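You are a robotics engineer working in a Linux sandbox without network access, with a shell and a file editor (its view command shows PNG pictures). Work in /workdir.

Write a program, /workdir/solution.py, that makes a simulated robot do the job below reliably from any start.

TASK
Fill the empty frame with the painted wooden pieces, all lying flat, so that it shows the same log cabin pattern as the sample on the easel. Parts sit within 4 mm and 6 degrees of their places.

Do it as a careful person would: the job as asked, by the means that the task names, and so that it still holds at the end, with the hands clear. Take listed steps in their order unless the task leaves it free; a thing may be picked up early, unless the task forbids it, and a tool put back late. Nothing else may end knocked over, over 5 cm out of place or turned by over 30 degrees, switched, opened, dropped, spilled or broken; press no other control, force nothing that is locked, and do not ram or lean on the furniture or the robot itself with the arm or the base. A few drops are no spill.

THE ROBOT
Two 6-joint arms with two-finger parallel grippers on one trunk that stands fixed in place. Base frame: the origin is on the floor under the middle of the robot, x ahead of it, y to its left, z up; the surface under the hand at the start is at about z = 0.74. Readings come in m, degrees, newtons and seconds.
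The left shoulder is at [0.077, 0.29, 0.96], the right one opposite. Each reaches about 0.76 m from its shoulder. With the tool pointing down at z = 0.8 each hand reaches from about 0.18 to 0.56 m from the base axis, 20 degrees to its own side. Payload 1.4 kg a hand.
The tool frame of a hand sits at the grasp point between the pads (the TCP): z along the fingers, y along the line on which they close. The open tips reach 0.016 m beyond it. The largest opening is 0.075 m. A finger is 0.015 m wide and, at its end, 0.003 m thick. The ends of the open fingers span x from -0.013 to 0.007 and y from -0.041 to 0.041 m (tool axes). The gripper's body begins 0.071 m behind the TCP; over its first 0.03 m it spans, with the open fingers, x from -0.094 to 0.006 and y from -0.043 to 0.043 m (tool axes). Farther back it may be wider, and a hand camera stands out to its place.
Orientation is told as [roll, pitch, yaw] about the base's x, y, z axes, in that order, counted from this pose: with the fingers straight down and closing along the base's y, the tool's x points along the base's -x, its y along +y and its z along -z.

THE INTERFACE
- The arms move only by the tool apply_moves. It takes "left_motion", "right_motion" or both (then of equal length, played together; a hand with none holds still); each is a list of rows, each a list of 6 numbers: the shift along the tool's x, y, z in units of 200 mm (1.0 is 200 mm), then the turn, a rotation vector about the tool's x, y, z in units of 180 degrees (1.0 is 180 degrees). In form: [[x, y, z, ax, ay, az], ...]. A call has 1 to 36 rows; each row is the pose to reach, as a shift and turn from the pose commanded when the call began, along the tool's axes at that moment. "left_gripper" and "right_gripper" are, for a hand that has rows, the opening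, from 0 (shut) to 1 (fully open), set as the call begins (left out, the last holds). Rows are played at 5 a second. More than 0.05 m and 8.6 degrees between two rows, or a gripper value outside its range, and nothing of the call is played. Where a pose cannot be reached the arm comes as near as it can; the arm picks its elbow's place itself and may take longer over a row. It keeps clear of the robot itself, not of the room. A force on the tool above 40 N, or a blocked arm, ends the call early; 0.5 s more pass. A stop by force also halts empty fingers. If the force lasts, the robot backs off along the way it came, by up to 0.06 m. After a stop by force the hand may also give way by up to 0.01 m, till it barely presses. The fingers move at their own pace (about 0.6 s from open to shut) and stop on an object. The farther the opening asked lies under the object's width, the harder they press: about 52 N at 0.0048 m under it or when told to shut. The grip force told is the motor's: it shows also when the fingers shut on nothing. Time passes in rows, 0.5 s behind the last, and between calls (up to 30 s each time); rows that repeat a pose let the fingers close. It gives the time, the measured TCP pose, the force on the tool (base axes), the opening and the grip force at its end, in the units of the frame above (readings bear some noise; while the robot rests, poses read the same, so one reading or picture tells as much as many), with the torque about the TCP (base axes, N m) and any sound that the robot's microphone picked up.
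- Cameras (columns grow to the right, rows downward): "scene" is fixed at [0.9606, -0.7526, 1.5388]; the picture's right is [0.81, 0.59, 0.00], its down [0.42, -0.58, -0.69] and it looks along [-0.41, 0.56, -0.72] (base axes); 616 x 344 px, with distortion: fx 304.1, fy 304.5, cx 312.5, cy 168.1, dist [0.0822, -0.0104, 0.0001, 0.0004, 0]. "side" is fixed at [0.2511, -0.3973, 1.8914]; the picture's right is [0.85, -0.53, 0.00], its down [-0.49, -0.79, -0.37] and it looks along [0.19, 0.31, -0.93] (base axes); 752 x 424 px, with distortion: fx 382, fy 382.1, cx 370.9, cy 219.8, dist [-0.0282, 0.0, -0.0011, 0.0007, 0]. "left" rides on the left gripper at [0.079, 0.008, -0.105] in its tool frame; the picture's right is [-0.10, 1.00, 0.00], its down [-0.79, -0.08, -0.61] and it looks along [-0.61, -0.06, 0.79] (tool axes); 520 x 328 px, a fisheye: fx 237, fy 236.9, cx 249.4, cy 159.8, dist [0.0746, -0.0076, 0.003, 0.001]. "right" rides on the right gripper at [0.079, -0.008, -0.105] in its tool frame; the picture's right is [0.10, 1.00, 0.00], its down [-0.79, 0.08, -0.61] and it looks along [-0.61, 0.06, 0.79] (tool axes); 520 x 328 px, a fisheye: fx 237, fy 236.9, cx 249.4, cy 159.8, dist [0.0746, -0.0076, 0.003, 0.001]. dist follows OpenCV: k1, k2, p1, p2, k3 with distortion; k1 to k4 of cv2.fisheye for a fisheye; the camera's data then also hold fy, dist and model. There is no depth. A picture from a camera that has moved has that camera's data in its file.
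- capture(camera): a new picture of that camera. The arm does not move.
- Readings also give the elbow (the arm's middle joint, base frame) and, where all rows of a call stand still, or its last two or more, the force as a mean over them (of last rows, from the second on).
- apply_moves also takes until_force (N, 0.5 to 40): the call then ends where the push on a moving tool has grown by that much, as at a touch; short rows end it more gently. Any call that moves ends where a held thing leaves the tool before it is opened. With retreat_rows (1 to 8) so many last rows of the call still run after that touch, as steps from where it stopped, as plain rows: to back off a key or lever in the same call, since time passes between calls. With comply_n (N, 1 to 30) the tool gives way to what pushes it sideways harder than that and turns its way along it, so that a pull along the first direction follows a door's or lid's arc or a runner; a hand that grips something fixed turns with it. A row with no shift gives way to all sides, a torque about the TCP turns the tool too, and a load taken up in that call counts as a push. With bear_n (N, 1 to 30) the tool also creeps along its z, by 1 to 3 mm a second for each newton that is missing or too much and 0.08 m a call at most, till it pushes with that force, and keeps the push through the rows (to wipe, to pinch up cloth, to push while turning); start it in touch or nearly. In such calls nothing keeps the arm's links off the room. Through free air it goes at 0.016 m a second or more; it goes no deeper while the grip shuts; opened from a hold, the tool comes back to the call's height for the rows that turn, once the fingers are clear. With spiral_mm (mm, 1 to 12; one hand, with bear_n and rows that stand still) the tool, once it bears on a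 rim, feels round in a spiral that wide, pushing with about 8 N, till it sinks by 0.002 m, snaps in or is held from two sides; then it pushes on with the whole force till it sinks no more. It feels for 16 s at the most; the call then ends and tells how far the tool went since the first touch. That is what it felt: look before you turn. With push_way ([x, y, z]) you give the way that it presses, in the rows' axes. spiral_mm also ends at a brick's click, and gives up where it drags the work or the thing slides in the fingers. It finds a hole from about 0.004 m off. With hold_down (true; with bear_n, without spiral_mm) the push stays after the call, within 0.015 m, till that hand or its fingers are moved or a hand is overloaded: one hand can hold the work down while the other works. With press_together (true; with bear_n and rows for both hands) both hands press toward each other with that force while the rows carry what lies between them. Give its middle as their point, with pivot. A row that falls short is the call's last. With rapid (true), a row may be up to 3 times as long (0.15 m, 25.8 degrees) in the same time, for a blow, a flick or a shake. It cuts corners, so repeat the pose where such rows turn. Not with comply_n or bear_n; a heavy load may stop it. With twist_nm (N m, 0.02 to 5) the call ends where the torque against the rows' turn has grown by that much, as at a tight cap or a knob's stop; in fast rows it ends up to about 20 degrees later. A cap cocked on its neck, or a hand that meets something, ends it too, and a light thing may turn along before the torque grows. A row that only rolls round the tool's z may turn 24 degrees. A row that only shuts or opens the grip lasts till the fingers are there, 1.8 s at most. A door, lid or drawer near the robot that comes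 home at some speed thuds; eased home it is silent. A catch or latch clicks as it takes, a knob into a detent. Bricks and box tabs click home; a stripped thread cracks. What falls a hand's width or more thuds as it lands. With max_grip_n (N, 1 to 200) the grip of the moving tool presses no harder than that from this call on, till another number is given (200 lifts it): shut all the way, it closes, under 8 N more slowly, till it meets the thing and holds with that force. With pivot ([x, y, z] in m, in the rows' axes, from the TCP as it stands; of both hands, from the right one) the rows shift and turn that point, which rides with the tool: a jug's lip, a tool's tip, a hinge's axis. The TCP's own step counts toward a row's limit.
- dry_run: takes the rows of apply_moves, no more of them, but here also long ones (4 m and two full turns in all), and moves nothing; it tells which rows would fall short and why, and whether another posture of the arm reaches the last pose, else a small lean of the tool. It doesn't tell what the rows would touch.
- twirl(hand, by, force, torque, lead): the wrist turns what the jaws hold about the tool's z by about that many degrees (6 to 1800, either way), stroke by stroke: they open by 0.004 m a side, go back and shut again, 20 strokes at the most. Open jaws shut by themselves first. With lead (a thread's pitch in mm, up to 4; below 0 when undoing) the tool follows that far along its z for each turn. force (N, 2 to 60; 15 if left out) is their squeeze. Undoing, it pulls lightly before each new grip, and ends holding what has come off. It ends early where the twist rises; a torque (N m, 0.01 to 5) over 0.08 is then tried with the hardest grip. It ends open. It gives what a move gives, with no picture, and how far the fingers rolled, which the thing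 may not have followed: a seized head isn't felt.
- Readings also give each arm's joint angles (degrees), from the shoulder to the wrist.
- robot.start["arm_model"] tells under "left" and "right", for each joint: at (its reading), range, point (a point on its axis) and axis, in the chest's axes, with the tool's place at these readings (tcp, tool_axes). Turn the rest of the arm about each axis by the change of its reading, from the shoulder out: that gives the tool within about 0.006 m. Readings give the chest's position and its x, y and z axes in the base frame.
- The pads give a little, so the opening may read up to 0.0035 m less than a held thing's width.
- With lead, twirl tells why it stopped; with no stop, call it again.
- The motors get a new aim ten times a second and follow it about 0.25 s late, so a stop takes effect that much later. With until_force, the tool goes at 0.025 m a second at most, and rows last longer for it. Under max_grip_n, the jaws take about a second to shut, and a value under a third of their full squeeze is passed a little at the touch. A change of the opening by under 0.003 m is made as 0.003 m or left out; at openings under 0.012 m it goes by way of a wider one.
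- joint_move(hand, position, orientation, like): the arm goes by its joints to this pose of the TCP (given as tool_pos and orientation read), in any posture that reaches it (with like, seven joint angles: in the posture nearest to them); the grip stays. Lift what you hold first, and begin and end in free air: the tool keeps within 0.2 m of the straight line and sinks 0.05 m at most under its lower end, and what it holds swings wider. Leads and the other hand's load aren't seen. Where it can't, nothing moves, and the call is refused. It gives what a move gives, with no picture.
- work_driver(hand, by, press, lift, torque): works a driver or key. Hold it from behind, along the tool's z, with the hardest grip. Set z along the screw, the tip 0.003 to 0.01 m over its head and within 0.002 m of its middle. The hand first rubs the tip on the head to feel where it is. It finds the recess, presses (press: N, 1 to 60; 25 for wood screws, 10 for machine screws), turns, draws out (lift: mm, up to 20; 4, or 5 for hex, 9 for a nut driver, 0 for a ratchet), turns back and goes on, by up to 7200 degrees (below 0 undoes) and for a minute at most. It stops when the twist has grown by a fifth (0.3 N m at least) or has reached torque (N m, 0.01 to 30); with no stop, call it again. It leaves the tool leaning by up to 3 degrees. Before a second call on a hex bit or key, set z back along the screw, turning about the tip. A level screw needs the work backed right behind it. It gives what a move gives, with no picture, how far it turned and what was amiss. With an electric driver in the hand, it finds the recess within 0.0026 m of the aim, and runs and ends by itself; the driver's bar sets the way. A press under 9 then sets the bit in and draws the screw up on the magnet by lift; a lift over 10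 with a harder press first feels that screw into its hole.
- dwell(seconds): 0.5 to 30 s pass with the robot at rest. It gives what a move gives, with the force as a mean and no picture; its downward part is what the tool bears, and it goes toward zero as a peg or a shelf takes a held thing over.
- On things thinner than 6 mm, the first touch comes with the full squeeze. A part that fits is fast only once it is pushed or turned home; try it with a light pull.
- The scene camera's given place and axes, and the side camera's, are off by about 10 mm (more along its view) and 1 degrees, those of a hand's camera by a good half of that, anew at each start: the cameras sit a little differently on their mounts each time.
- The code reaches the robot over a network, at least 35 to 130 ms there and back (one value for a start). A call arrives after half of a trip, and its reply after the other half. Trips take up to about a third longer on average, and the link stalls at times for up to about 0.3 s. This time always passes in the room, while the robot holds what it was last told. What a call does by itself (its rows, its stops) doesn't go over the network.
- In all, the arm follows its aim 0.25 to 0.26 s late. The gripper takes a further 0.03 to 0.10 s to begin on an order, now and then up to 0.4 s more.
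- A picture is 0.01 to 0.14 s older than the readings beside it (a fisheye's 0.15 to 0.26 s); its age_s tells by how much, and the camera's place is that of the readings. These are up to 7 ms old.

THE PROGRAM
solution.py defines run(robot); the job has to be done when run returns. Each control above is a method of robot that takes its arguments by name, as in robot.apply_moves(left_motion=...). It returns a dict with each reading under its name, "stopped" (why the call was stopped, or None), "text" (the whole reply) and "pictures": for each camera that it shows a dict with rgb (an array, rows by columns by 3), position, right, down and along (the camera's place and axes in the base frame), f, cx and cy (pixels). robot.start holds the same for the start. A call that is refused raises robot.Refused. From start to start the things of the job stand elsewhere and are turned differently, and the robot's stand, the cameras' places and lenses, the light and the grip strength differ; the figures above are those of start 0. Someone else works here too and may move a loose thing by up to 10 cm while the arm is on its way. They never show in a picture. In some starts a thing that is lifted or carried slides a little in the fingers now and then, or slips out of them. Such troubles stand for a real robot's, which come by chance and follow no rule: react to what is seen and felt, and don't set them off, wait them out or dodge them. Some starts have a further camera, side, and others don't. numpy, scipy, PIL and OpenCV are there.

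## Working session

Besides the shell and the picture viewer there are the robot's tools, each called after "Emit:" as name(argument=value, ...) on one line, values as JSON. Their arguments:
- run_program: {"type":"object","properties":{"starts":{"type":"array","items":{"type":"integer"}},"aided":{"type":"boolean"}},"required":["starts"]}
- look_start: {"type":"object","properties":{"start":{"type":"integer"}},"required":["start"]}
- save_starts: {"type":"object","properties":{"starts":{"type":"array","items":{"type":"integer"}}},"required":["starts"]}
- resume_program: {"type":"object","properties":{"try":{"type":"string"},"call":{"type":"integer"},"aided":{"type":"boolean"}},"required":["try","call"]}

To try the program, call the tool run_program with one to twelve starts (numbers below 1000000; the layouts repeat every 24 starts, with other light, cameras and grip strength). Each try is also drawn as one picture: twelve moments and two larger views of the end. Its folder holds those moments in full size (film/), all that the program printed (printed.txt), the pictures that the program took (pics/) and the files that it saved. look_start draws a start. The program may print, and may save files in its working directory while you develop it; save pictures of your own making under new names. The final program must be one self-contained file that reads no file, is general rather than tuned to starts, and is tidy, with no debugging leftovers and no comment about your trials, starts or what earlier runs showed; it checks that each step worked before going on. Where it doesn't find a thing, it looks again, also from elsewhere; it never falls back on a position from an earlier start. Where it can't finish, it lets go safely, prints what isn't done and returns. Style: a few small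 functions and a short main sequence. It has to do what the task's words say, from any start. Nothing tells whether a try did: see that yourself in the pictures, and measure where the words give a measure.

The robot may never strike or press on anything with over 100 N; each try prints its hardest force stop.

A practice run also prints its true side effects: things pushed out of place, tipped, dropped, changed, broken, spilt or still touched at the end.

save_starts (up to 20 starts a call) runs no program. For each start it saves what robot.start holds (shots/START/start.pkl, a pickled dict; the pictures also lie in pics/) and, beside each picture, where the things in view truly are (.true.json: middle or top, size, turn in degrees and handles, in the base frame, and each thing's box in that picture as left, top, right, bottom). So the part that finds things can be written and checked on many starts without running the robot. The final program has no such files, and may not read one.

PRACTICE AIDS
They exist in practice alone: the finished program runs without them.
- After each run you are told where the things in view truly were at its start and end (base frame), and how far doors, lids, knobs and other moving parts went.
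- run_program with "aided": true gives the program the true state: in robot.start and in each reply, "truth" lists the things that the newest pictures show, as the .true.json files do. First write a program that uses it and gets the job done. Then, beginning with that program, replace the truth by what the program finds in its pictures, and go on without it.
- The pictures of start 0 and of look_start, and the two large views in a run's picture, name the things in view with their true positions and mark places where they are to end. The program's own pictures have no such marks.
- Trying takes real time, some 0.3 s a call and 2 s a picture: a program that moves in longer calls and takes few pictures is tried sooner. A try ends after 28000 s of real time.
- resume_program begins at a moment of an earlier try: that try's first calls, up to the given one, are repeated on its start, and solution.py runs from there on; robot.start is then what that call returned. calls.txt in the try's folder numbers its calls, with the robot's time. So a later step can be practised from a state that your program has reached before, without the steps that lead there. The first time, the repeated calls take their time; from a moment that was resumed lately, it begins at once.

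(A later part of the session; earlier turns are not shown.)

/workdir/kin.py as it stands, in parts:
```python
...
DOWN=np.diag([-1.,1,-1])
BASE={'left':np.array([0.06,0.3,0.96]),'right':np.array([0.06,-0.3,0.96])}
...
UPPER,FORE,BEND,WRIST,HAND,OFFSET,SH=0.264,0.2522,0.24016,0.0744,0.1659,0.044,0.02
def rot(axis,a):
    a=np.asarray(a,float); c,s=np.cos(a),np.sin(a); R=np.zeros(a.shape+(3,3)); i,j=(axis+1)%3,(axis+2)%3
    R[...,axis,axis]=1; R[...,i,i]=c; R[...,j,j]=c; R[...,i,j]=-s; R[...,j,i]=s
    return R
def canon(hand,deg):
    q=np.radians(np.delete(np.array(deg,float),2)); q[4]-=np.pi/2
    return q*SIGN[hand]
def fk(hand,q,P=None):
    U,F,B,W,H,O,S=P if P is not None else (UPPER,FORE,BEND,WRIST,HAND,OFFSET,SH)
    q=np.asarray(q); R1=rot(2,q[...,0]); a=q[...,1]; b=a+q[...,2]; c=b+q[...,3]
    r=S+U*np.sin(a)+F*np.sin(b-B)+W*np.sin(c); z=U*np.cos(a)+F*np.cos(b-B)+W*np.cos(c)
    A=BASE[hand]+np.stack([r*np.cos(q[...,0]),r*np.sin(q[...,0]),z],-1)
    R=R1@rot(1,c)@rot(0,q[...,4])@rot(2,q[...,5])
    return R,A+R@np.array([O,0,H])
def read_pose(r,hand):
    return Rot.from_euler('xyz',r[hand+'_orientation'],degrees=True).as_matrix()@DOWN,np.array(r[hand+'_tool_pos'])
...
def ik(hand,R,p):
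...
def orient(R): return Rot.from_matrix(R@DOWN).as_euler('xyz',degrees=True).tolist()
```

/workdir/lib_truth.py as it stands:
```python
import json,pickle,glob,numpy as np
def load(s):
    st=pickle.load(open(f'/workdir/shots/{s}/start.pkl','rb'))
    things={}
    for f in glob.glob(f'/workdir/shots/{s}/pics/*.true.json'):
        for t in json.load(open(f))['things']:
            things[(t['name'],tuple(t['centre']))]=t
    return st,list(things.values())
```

View /workdir/v/a.png

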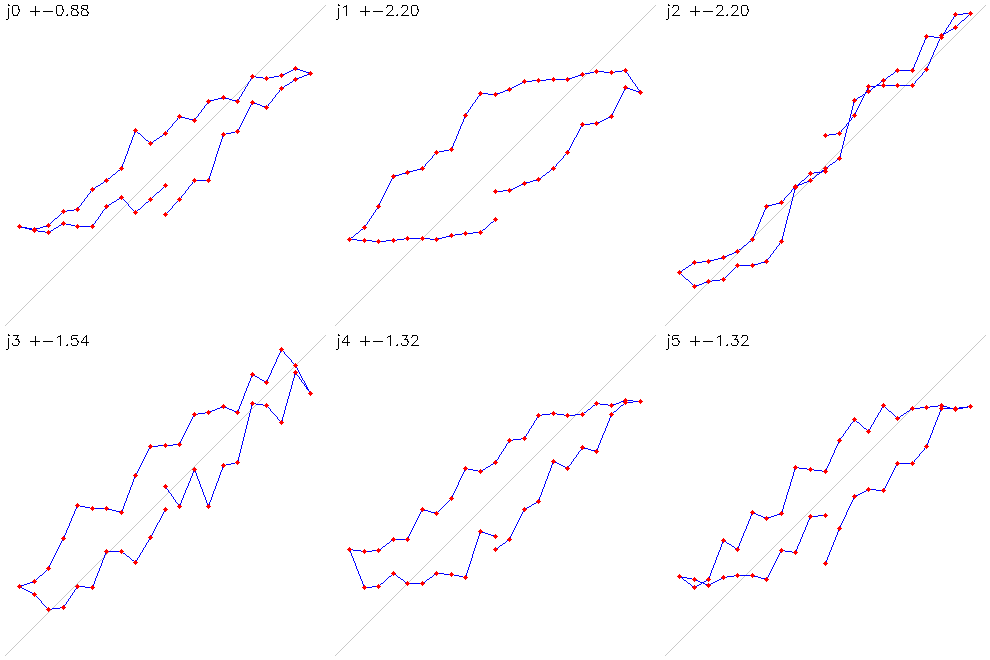

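View /workdir/v/b.png

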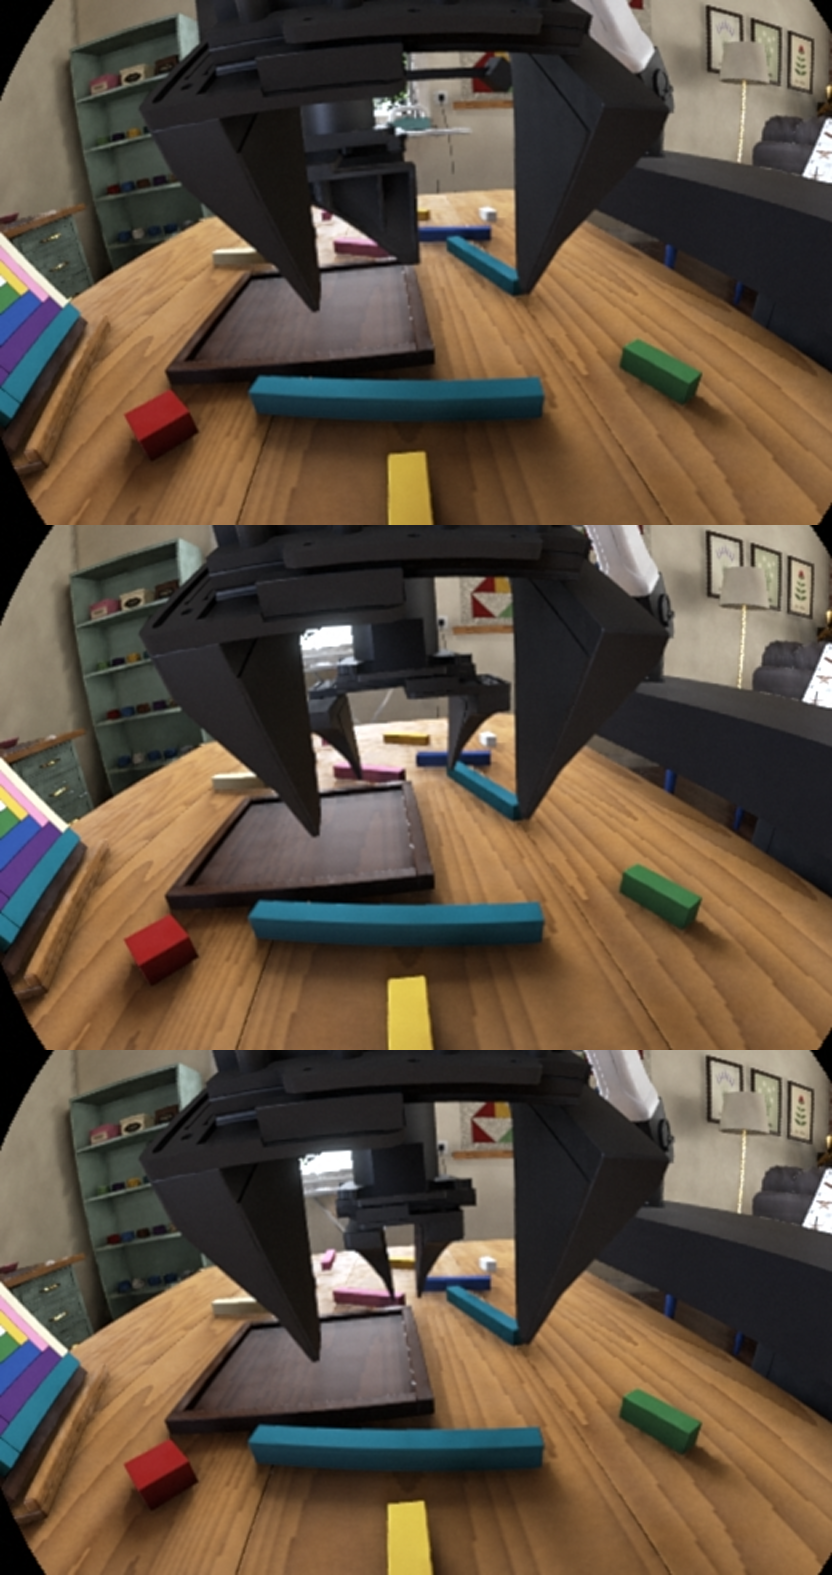

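```bash
cd /workdir; cat >> kin.py <<'E'
def chain(hand,q):
    R1=rot(2,q[0]); ax=R1[:,1]; rad=R1[:,0]; z=np.array([0,0,1.]); a=q[1]; b=a+q[2]; c=b+q[3]; d=lambda x:rad*np.sin(x)+z*np.cos(x)
    S=BASE[hand]+SH*rad; E=S+UPPER*d(a); W=E+FORE*d(b-BEND); A=W+WRIST*d(c); R,p=fk(hand,q)
    return np.array([BASE[hand],S,E,W,A,A]),np.array([z,ax,ax,ax,R1@rot(1,c)[:,0],R[:,2]]),R,p
def jac(h,q):
    P,X,R,p=chain(h,q); return np.r_[np.cross(X,p-P).T,X.T]
def qread(r,h):
    q=canon(h,r[h+'_joint angles']); R,p=read_pose(r,h); R0,p0=fk(h,q); P,X,_,_=chain(h,q); J=jac(h,q)
    Je=np.cross(X,P[2]-P).T*[1,1,0,0,0,0]
    A=np.r_[J[:3]/1e-4,J[3:]/6e-4,Je/1.5e-4,np.eye(6)/6e-4]; b=np.r_[(p-p0)/1e-4,Rot.from_matrix(R@R0.T).as_rotvec()/6e-4,(r[h+'_elbow']-P[2])/1.5e-4,np.zeros(6)]
    return q+np.linalg.lstsq(A,b,rcond=None)[0]
E
(cat kin.py; cat <<'E'
import time,pickle
np.set_printoptions(precision=2,suppress=True,linewidth=200)
def run(robot):
    log=[]; st={}; rad=np.radians; h='right'
    def jm(q):
        R,p=fk(h,q); st['c']=q; st['q']=qread(robot.joint_move(hand=h,position=p.tolist(),orientation=orient(R)),h)
    def play(qs,tag,want=None):
        R0,p0=fk(h,st['c']); rows=[]; full=[]; last=st['c']
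        for q in qs:
            n=int(np.ceil(max(np.linalg.norm(fk(h,q)[1]-fk(h,last)[1])/0.047,np.abs(q-last).sum()/0.14,1e-6)))
            full+=[last+(q-last)*(k+1)/n for k in range(n)]; last=q
        for q in full:
            R,p=fk(h,q); rows.append(np.r_[R0.T@(p-p0)/0.2,Rot.from_matrix(R0.T@R).as_rotvec()/np.pi].tolist())
        r=robot.apply_moves(**{h+'_motion':rows}); before=st['q']; st['c']=last; st['q']=qread(r,h)
        log.append(dict(tag=tag,c=last,q=st['q'],before=before,want=want,F=r[h+'_contact_force']))
    w=rad([0.3,0.9,0.52,0.26,0.46,0.48]); b=rad([0.07,0.25,-0.13,0.11,0,0.11])
    def go(q,n,tag,ease=True):
        q0=st['q']; s=np.tanh((q-q0)/rad(0.1)); ts=np.arange(1,n+1)/n
        if ease: ts=np.sin(ts*np.pi/2)
        play([q0+(q-q0)*t+w*s-b for t in ts],tag,q)
    try:
        q0,_=ik(h,rot(1,-0.2)@DOWN,np.array([0.48,-0.15,0.86])); jm(q0); rng=np.random.default_rng(0)
        for k in range(5): play([q0],'zero')
        for k in range(8): play([q0+1e-5*(k%2)],'tiny')
        for j in (3,4):
            for k in range(1,11): play([q0+np.eye(6)[j]*rad(0.12*k)],f'j{j}')
        for k in range(12):
            R=rot(2,rng.uniform(-.1,.1))@rot(1,-0.2)@DOWN; p=np.array([0.48,-0.15,0.86])+rng.uniform(-0.025,0.025,3); q,_=ik(h,R,p)
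            go(q,4,'go'); go(q,1,'fix1'); go(q,1,'fix2'); 
            for i in range(2):
                e=(fk(h,q)[1]-fk(h,st['q'])[1])[:2]; d=np.zeros(6); d[3:5]=np.linalg.solve(jac(h,st['q'])[:2,3:5],e); go(st['q']+d,1,f'wrist{i}'); log[-1]['want']=q
            R1,p1=fk(h,st['q']); q1,_=ik(h,R1,p1-[0,0,0.02]); go(q1,4 if k%2 else 2,f'down{k%2}')
            R1,p1=fk(h,st['q']); a=rng.uniform(0,6.3); q1,_=ik(h,R1,p1+[0.01*np.cos(a),0.01*np.sin(a),0]); go(q1,3,'side')
    finally: pickle.dump(log,open('log.pkl','wb'))
E
) > solution.py; cat > fr2.py <<'E'
from kin import *
import pickle,sys
np.set_printoptions(precision=2,suppress=True,linewidth=200)
for d in sys.argv[1:]:
  log=pickle.load(open(d+'/log.pkl','rb')); h='right'; print(d)
  for t in dict.fromkeys(l['tag'] for l in log):
    L=[l for l in log if l['tag']==t]
    if L[0]['want'] is None:
        if t in('zero','tiny'): print(t,'moves',np.abs(np.degrees([l['q']-l['before'] for l in L])).mean(0))
        else: j=int(t[1]); print(t,np.degrees([l['q'][j]-l['before'][j] for l in L]),'others',np.abs(np.degrees([l['q']-l['before'] for l in L])).mean(0))
    else:
        E=np.array([(fk(h,l['q'])[1]-fk(h,l['want'])[1])*1e3 for l in L]); Q=np.degrees([l['q']-l['want'] for l in L])
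        print(t,'mean',E.mean(0),'rms',np.sqrt((E**2).mean(0)),'joint mean',Q.mean(0),'sd',Q.std(0))
E
```

```text
(no output)
```

Emit:
run_program(starts=[4,5])

```text
start 4: the program ran to its end; ended at 114 s after 118 calls; force stops 0; side effects: none; picture: runs/010_start4/film.png
truly, at the start (base frame, m): empty frame middle [0.498, -0.141, 0.747], turned -88.0 degrees; red wooden square middle [0.572, 0.018, 0.749], turned -40.0 degrees; white wooden strip middle [0.258, -0.439, 0.749], turned 97.0 degrees; white wooden strip middle [0.567, 0.255, 0.749], turned 77.0 degrees; green wooden strip middle [0.247, 0.014, 0.749], turned 112.0 degrees; green wooden strip middle [0.465, 0.313, 0.749], turned 109.0 degrees; yellow wooden strip middle [0.415, 0.09, 0.749], turned 90.0 degrees; yellow wooden strip middle [0.397, -0.492, 0.749], turned -33.0 degrees; blue wooden strip middle [0.446, 0.229, 0.749], turned -175.0 degrees; blue wooden strip middle [0.334, -0.338, 0.749], turned 167.0 degrees; pink wooden strip middle [0.455, -0.306, 0.749], turned -31.0 degrees; pink wooden strip middle [0.556, -0.597, 0.749], turned -86.0 degrees; purple wooden strip middle [0.562, 0.131, 0.749], turned -180.0 degrees; purple wooden strip middle [0.606, -0.457, 0.749], turned 139.0 degrees; cream wooden strip middle [0.346, 0.324, 0.749], turned -24.0 degrees; cream wooden strip middle [0.611, -0.32, 0.749], turned 168.0 degrees
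truly, at the end (base frame, m): empty frame middle [0.498, -0.141, 0.747], turned -88.0 degrees; red wooden square middle [0.572, 0.018, 0.749], turned -40.0 degrees; white wooden strip middle [0.258, -0.439, 0.749], turned 97.0 degrees; white wooden strip middle [0.567, 0.255, 0.749], turned 77.0 degrees; green wooden strip middle [0.247, 0.014, 0.749], turned 112.0 degrees; green wooden strip middle [0.465, 0.313, 0.749], turned 109.0 degrees; yellow wooden strip middle [0.415, 0.09, 0.749], turned 90.0 degrees; yellow wooden strip middle [0.397, -0.492, 0.749], turned -33.0 degrees; blue wooden strip middle [0.446, 0.229, 0.749], turned -175.0 degrees; blue wooden strip middle [0.334, -0.338, 0.749], turned 167.0 degrees; pink wooden strip middle [0.455, -0.306, 0.749], turned -31.0 degrees; pink wooden strip middle [0.556, -0.597, 0.749], turned -86.0 degrees; purple wooden strip middle [0.562, 0.131, 0.749], turned -180.0 degrees; purple wooden strip middle [0.606, -0.457, 0.749], turned 139.0 degrees; cream wooden strip middle [0.346, 0.324, 0.749], turned -24.0 degrees; cream wooden strip middle [0.611, -0.32, 0.749], turned 168.0 degrees

start 5: the program ran to its end; ended at 124 s after 118 calls; force stops 0; side effects: none; picture: runs/010_start5/film.png
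truly, at the start (base frame, m): empty frame middle [0.409, 0.043, 0.747], turned -176.0 degrees; red wooden square middle [0.613, 0.128, 0.749], turned -108.0 degrees; white wooden strip middle [0.379, -0.2, 0.749], turned -74.0 degrees; white wooden strip middle [0.64, 0.353, 0.749], turned 76.0 degrees; green wooden strip middle [0.562, 0.277, 0.749], turned -144.0 degrees; green wooden strip middle [0.734, 0.381, 0.749], turned 171.0 degrees; yellow wooden strip middle [0.401, 0.308, 0.749], turned 55.0 degrees; yellow wooden strip middle [0.466, -0.248, 0.749], turned 151.0 degrees; blue wooden strip middle [0.296, 0.489, 0.749], turned -170.0 degrees; blue wooden strip middle [0.418, -0.49, 0.749], turned -140.0 degrees; pink wooden strip middle [0.719, -0.267, 0.749], turned -123.0 degrees; pink wooden strip middle [0.43, -0.41, 0.749], turned 3.0 degrees; purple wooden strip middle [0.494, 0.307, 0.749], turned -84.0 degrees; purple wooden strip middle [0.547, -0.158, 0.749], turned -152.0 degrees; cream wooden strip middle [0.311, 0.3, 0.749], turned 92.0 degrees; cream wooden strip middle [0.626, 0.002, 0.749], turned 106.0 degrees
truly, at the end (base frame, m): empty frame middle [0.409, 0.043, 0.747], turned -176.0 degrees; red wooden square middle [0.613, 0.128, 0.749], turned -108.0 degrees; white wooden strip middle [0.379, -0.2, 0.749], turned -74.0 degrees; white wooden strip middle [0.64, 0.353, 0.749], turned 76.0 degrees; green wooden strip middle [0.562, 0.277, 0.749], turned -144.0 degrees; green wooden strip middle [0.734, 0.381, 0.749], turned 171.0 degrees; yellow wooden strip middle [0.401, 0.308, 0.749], turned 55.0 degrees; yellow wooden strip middle [0.466, -0.248, 0.749], turned 151.0 degrees; blue wooden strip middle [0.296, 0.489,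 0.749], turned -170.0 degrees; blue wooden strip middle [0.418, -0.49, 0.749], turned -140.0 degrees; pink wooden strip middle [0.719, -0.267, 0.749], turned -123.0 degrees; pink wooden strip middle [0.43, -0.41, 0.749], turned 3.0 degrees; purple wooden strip middle [0.494, 0.307, 0.749], turned -84.0 degrees; purple wooden strip middle [0.547, -0.158, 0.749], turned -152.0 degrees; cream wooden strip middle [0.311, 0.3, 0.749], turned 92.0 degrees; cream wooden strip middle [0.626, 0.002, 0.749], turned 106.0 degrees
```

```bash
cd /workdir; python3 fr2.py runs/010_*
```

```text
runs/010_start4
zero moves [0.02 0.01 0.02 0.01 0.01 0.01]
tiny moves [0.   0.   0.   0.   0.   0.01]
j3 [ 0.    0.2  -0.    0.01  0.62 -0.01  0.02  0.    0.54 -0.  ] others [0.02 0.01 0.04 0.14 0.04 0.05]
j4 [ 0.02  0.01  0.27 -0.04  0.28 -0.   -0.03  0.01 -0.01  0.73] others [0.05 0.01 0.02 0.14 0.14 0.04]
go mean [-0.59 -1.11 -0.03] rms [1.03 1.33 0.75] joint mean [-0.11 -0.35  0.61 -0.39 -0.04 -0.17] sd [0.11 0.28 0.43 0.31 0.21 0.15]
fix1 mean [-0.38 -0.12  0.14] rms [0.97 0.65 0.88] joint mean [-0.   -0.25  0.4  -0.29 -0.02 -0.  ] sd [0.1  0.19 0.24 0.21 0.2  0.18]
fix2 mean [ 0.17 -0.64  0.56] rms [0.69 0.98 1.16] joint mean [-0.08 -0.2   0.22 -0.18 -0.02 -0.12] sd [0.11 0.17 0.35 0.33 0.12 0.15]
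wrist0 mean [0.21 0.15 0.31] rms [0.74 0.67 1.55] joint mean [-0.1  -0.23  0.33 -0.39 -0.32 -0.12] sd [0.17 0.18 0.48 0.52 0.37 0.16]
wrist1 mean [ 0.03 -0.35 -0.15] rms [0.66 0.83 2.03] joint mean [-0.13 -0.22  0.43 -0.43 -0.27 -0.13] sd [0.23 0.18 0.64 0.72 0.54 0.16]
down0 mean [-0.61 -0.36  0.51] rms [0.99 0.84 0.84] joint mean [-0.02 -0.35  0.49 -0.32  0.    0.01] sd [0.13 0.23 0.53 0.44 0.1  0.05]
side mean [-0.81 -0.32  0.15] rms [1.18 0.96 0.58] joint mean [-0.   -0.18  0.29 -0.09 -0.01 -0.06] sd [0.1  0.17 0.36 0.23 0.1  0.15]
down1 mean [-1.   -0.18 -0.16] rms [1.22 0.67 1.25] joint mean [ 0.05 -0.16  0.31 -0.07  0.08  0.02] sd [0.11 0.09 0.22 0.29 0.07 0.04]
runs/010_start5
zero moves [0.01 0.01 0.01 0.01 0.01 0.01]
tiny moves [0.01 0.01 0.01 0.01 0.   0.01]
j3 [-0.01  0.    0.01  0.83 -0.09 -0.01  0.14  0.01 -0.03  0.09] others [0.03 0.03 0.13 0.12 0.03 0.03]
j4 [ 0.19  0.05  0.23 -0.01  0.01  0.22  0.   -0.01  0.1  -0.  ] others [0.02 0.01 0.03 0.08 0.08 0.04]
go mean [-0.8  -0.98 -0.16] rms [0.97 1.13 0.95] joint mean [-0.06 -0.39  0.7  -0.45  0.04 -0.13] sd [0.06 0.18 0.33 0.28 0.19 0.15]
fix1 mean [-0.68 -0.3   0.04] rms [1.06 0.78 0.78] joint mean [-0.   -0.3   0.5  -0.32 -0.02 -0.06] sd [0.11 0.16 0.29 0.23 0.14 0.1 ]
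fix2 mean [-0.71 -0.74 -0.07] rms [0.94 0.86 0.57] joint mean [-0.04 -0.24  0.43 -0.21  0.04 -0.01] sd [0.06 0.19 0.3  0.29 0.12 0.09]
wrist0 mean [ 0.53 -0.18 -0.09] rms [0.87 0.6  1.  ] joint mean [-0.09 -0.3   0.55 -0.64 -0.14 -0.06] sd [0.1  0.19 0.42 0.49 0.16 0.11]
wrist1 mean [-0.22 -0.28 -0.94] rms [1.1  0.63 1.87] joint mean [-0.11 -0.32  0.78 -0.73 -0.24 -0.09] sd [0.14 0.21 0.61 0.44 0.34 0.11]
down0 mean [-1.85 -0.44 -0.05] rms [2.08 0.63 0.74] joint mean [ 0.04 -0.38  0.67 -0.26  0.04  0.06] sd [0.05 0.15 0.31 0.23 0.05 0.03]
side mean [-0.99 -0.88 -0.26] rms [1.09 1.04 1.13] joint mean [-0.05 -0.18  0.37 -0.11 -0.01 -0.14] sd [0.05 0.15 0.21 0.18 0.18 0.13]
down1 mean [-1.31 -0.62  0.23] rms [1.4  0.8  0.66] joint mean [-0.02 -0.31  0.49 -0.13 -0.01  0.03] sd [0.06 0.13 0.22 0.17 0.04 0.03]
```

```bash
cd /workdir; ls; cat kin.py; cat vis0.py
```

```text
all_truth.txt
ba.pkl
cal0.py
cal1.py
cal2.py
cal3.py
cal4.py
cal_005_start0_right.pkl
cal_005_start24_right.pkl
cal_005_start48_right.pkl
cal_006_start0_left.pkl
cal_006_start0_right.pkl
cal_006_start24_left.pkl
cal_006_start24_right.pkl
fr1.py
fr2.py
kin.py
lib_truth.py
pics
runs
shots
solution.py
start0
v
vis0.py
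import numpy as np
from scipy.spatial.transform import Rotation as Rot
DOWN=np.diag([-1.,1,-1])
BASE={'left':np.array([0.06,0.3,0.96]),'right':np.array([0.06,-0.3,0.96])}
SIGN={'left':np.array([-1,1,1,1,-1,-1.]),'right':np.ones(6)}
UPPER,FORE,BEND,WRIST,HAND,OFFSET,SH=0.264,0.2522,0.24016,0.0744,0.1659,0.044,0.02
def rot(axis,a):
    a=np.asarray(a,float); c,s=np.cos(a),np.sin(a); R=np.zeros(a.shape+(3,3)); i,j=(axis+1)%3,(axis+2)%3
    R[...,axis,axis]=1; R[...,i,i]=c; R[...,j,j]=c; R[...,i,j]=-s; R[...,j,i]=s
    return R
def canon(hand,deg):
    q=np.radians(np.delete(np.array(deg,float),2)); q[4]-=np.pi/2
    return q*SIGN[hand]
def fk(hand,q,P=None):
    U,F,B,W,H,O,S=P if P is not None else (UPPER,FORE,BEND,WRIST,HAND,OFFSET,SH)
    q=np.asarray(q); R1=rot(2,q[...,0]); a=q[...,1]; b=a+q[...,2]; c=b+q[...,3]
    r=S+U*np.sin(a)+F*np.sin(b-B)+W*np.sin(c); z=U*np.cos(a)+F*np.cos(b-B)+W*np.cos(c)
    A=BASE[hand]+np.stack([r*np.cos(q[...,0]),r*np.sin(q[...,0]),z],-1)
    R=R1@rot(1,c)@rot(0,q[...,4])@rot(2,q[...,5])
    return R,A+R@np.array([O,0,H])
def read_pose(r,hand):
    return Rot.from_euler('xyz',r[hand+'_orientation'],degrees=True).as_matrix()@DOWN,np.array(r[hand+'_tool_pos'])
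LO=np.radians([-148,-88,2,-88,-88,-118]); HI=np.radians([148,118,175,88,88,118])
def ik(hand,R,p):
    A=p-R@np.array([OFFSET,0,HAND])-BASE[hand]
    q0=np.arctan2(A[...,1],A[...,0]); M=rot(2,-q0)@R
    c=np.arctan2(M[...,0,2],M[...,2,2])%(2*np.pi)
    r=np.hypot(A[...,0],A[...,1])-SH-WRIST*np.sin(c); z=A[...,2]-WRIST*np.cos(c)
    k=(r*r+z*z-UPPER**2-FORE**2)/(2*UPPER*FORE)
    e=np.arccos(np.clip(k,-1,1))
    a=np.arctan2(r,z)-np.arctan2(FORE*np.sin(e),UPPER+FORE*np.cos(e))
    q=np.stack([q0,a,e+BEND,c-a-e-BEND,-np.arcsin(np.clip(M[...,1,2],-1,1)),np.arctan2(M[...,1,0],M[...,1,1])],-1)
    return q,np.hypot(r,z)
def orient(R): return Rot.from_matrix(R@DOWN).as_euler('xyz',degrees=True).tolist()
def chain(hand,q):
    R1=rot(2,q[0]); ax=R1[:,1]; rad=R1[:,0]; z=np.array([0,0,1.]); a=q[1]; b=a+q[2]; c=b+q[3]; d=lambda x:rad*np.sin(x)+z*np.cos(x)
    S=BASE[hand]+SH*rad; E=S+UPPER*d(a); W=E+FORE*d(b-BEND); A=W+WRIST*d(c); R,p=fk(hand,q)
    return np.array([BASE[hand],S,E,W,A,A]),np.array([z,ax,ax,ax,R1@rot(1,c)[:,0],R[:,2]]),R,p
def jac(h,q):
    P,X,R,p=chain(h,q); return np.r_[np.cross(X,p-P).T,X.T]
def qread(r,h):
    q=canon(h,r[h+'_joint angles']); R,p=read_pose(r,h); R0,p0=fk(h,q); P,X,_,_=chain(h,q); J=jac(h,q)
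    Je=np.cross(X,P[2]-P).T*[1,1,0,0,0,0]
    A=np.r_[J[:3]/1e-4,J[3:]/6e-4,Je/1.5e-4,np.eye(6)/6e-4]; b=np.r_[(p-p0)/1e-4,Rot.from_matrix(R@R0.T).as_rotvec()/6e-4,(r[h+'_elbow']-P[2])/1.5e-4,np.zeros(6)]
    return q+np.linalg.lstsq(A,b,rcond=None)[0]
import numpy as np, cv2, json, glob, pickle
from kin import *
from lib_truth import load
class View:
    def __init__(s,pic):
        s.pic=pic; s.rgb=np.asarray(pic['rgb']); s.img=s.rgb.astype(np.float32)
        R=np.array([pic['right'],pic['down'],pic['along']],float).T
        u,_,vt=np.linalg.svd(R); s.R=u@vt; s.t=np.array(pic['position'],float)
        s.f=np.array([pic['f'],pic['fy']]); s.c=np.array([pic['cx'],pic['cy']]); s.k=np.array(pic['dist'])
    def project(s,P):
        X=(P-s.t)@s.R; r=np.hypot(X[...,0],X[...,1])+1e-12; k=s.k
        if s.pic['model']=='fisheye':
            th=np.arctan2(r,X[...,2]); t2=np.minimum(th*th,2.0); d=th*(1+t2*(k[0]+t2*(k[1]+t2*(k[2]+t2*k[3]))))
        else:
            a=r/np.maximum(X[...,2],1e-3); t2=np.minimum(a*a,3); d=a*(1+t2*(k[0]+t2*k[1]))
        return X[...,:2]*(d/r)[...,None]*s.f+s.c
    def rays(s,uv):
        m=(np.asarray(uv,float)-s.c)/s.f; d=np.hypot(m[...,0],m[...,1])+1e-12; th=d.copy(); k=s.k
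        for _ in range(8):
            t2=th*th; th=d/(1+t2*(k[0]+t2*(k[1]+(t2*(k[2]+t2*k[3]) if s.pic['model']=='fisheye' else 0))))
        if s.pic['model']!='fisheye': th=np.arctan(th)
        return np.concatenate([m*(np.sin(th)/d)[...,None],np.cos(th)[...,None]],-1)@s.R.T
    def sample(s,uv):
        sh=uv.shape[:-1]; m=uv.reshape(sh[0],-1,2).astype(np.float32)
        return cv2.remap(s.img,m,None,cv2.INTER_LINEAR,borderMode=cv2.BORDER_REPLICATE).reshape(sh+(3,))
def classes(rgb):
    hsv=cv2.cvtColor(cv2.GaussianBlur(rgb,(0,0),0.7),cv2.COLOR_RGB2HSV); H,S,V=[hsv[...,i].astype(int) for i in range(3)]
    h=lambda a,b:(H>=a)&(H<=b)
    return dict(red=(h(0,5)|h(174,180))&(S>165)&(V>50),green=h(42,78)&(S>80)&(V>25),teal=h(82,102)&(S>100)&(V>25),blue=h(104,120)&(S>120)&(V>35),
      purple=h(124,144)&(S>90)&(V>25),pink=h(155,174)&(S>55)&(S<150)&(V>90),yellow=h(20,32)&(S>130)&(V>70),cream=h(17,32)&(S>28)&(S<90)&(V>140),white=(S<24)&(V>160))
def box_faces(h):
    out=[]
    for a in range(3):
        for sg in (1,-1):
            b,c=(a+1)%3,(a+2)%3; n=np.zeros(3); n[a]=sg; E=[]
            for e,o in ((b,c),(c,b)):
                for so in (1,-1):
                    m=n*h; m[o]=so*h[o]; T=np.eye(3)[e]; I=-so*np.eye(3)[o]
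                    k=int(max(3,round(h[e]*2/0.006))); ts=((np.arange(k)+0.5)/k*2-1)*(h[e]-0.001)
                    for t in ts: out.append(np.r_[m+T*t,T,I*min(h[o],0.009),n,-I])
    return np.array(out)
def frame_faces(out=0.103,inn=0.093,top=0.007):
    o=[]
    for k in range(4):
        R=rot(2,k*np.pi/2); w=(out-inn)/2
        for t in np.linspace(-0.088,0.088,24):
            for P,I,n,n2 in (([out,t,top],[-w,0,0],[0,0,1],[1,0,0]),([inn,t,top],[w,0,0],[0,0,1],[-1,0,0]),([out,t,-top],[0,0,top],[1,0,0],[0,0,-1])):
                o.append(np.r_[R@P,R@[0,1,0],R@I,R@n,R@n2])
    return np.array(o)
def calipers(v,M,R,c,rng,mask):
    P=M[:,:3]@R.T+c; T=M[:,3:6]@R.T; A=P+M[:,6:9]@R.T; N=M[:,9:12]@R.T; N2=M[:,12:15]@R.T
    view=v.t-P; view/=np.linalg.norm(view,axis=1)[:,None]
    uv=v.project(P); ua=v.project(A); t=v.project(P+1e-4*T)-uv; t/=np.linalg.norm(t,axis=1)[:,None]+1e-12
    n=t[:,::-1]*[1,-1]; w=((uv-ua)*n).sum(1); n*=np.sign(w)[:,None]; w=np.abs(w)
    ok=((view*N).sum(1)>0)&(w>2.0)
    for u in (uv,ua):
        ok&=(u>2).all(1)&(u<np.array(mask.shape[::-1])-3).all(1); i=np.clip(u,0,np.array(mask.shape[::-1])-1).astype(int); ok&=mask[i[:,1],i[:,0]]
    idx=np.flatnonzero(ok)
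    if len(idx)==0: return idx,np.zeros((0,2)),np.zeros((0,2)),np.zeros(0)
    uv,ua,n,t=uv[idx],ua[idx],n[idx],t[idx]
    s=np.arange(-rng-2,rng+2.01,0.5)
    prof=v.sample(uv[:,None,None]+s[None,:,None,None]*n[:,None,None]+np.array([-1,0,1.])[None,None,:,None]*t[:,None,None]).mean(2)
    ca=v.sample(ua[:,None]+np.array([-1,0,1.])[None,:,None]*t[:,None]).mean(1)
    g=np.linalg.norm(prof[:,5:-3]-prof[:,3:-5],axis=2); gg=np.linalg.norm(prof[:,7:-1]-prof[:,1:-7],axis=2)
    din=np.linalg.norm(prof[:,1:-7]-ca[:,None],axis=2)
    sc=g*np.exp(-(din/(0.5*gg+5))**2); sc[:,1:-1]*=(g[:,1:-1]>=g[:,2:])&(g[:,1:-1]>=g[:,:-2]); sc[:,0]=sc[:,-1]=0
    j=np.clip(sc.argmax(1),1,g.shape[1]-2); r=np.arange(len(j)); a,b,cc=g[r,j-1],g[r,j],g[r,j+1]
    off=s[4:-4][j]+0.25*np.clip((a-cc)/(a-2*b+cc-1e-6),-1,1)
    return idx,uv+off[:,None]*n,n,sc[r,j]
def grad(v,P,n):
    uv=v.project(P); return np.stack([((v.project(P+1e-5*e)-uv)*n).sum(1)/1e-5 for e in np.eye(3)],1),uv
def bodies(s):
    out=[]
    for t in load(s%24)[1]:
        h=np.array(t['size'])/2; fr='frame' in t['name']
        out.append(dict(name=t['name'].split()[0],h=h,c=np.array(t['centre']),R=rot(2,np.radians(t['yaw'])),M=frame_faces() if fr else box_faces(h)))
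    return out
def load_pics(d,cam):
    out=[]
    for f in sorted(glob.glob(f'{d}/pics/*_{cam}.png')):
        p=json.load(open(f[:-3]+'json')); p['rgb']=cv2.imread(f)[:,:,::-1].copy(); p['file']=f; out.append(p)
    return out
def draw(v,B,sc=2,pts=None):
    im=cv2.resize(v.rgb[:,:,::-1],None,fx=sc,fy=sc,interpolation=cv2.INTER_CUBIC)
    for b in B:
        M=b['M']; P=M[:,:3]@b['R'].T+b['c']; ok=((v.t-P)*(M[:,9:12]@b['R'].T)).sum(1)>0
        for u in v.project(P[ok]): cv2.circle(im,tuple(int(x) for x in np.clip((u+0.5)*sc,-9,9999)),1,(0,255,0),-1)
    return im
```

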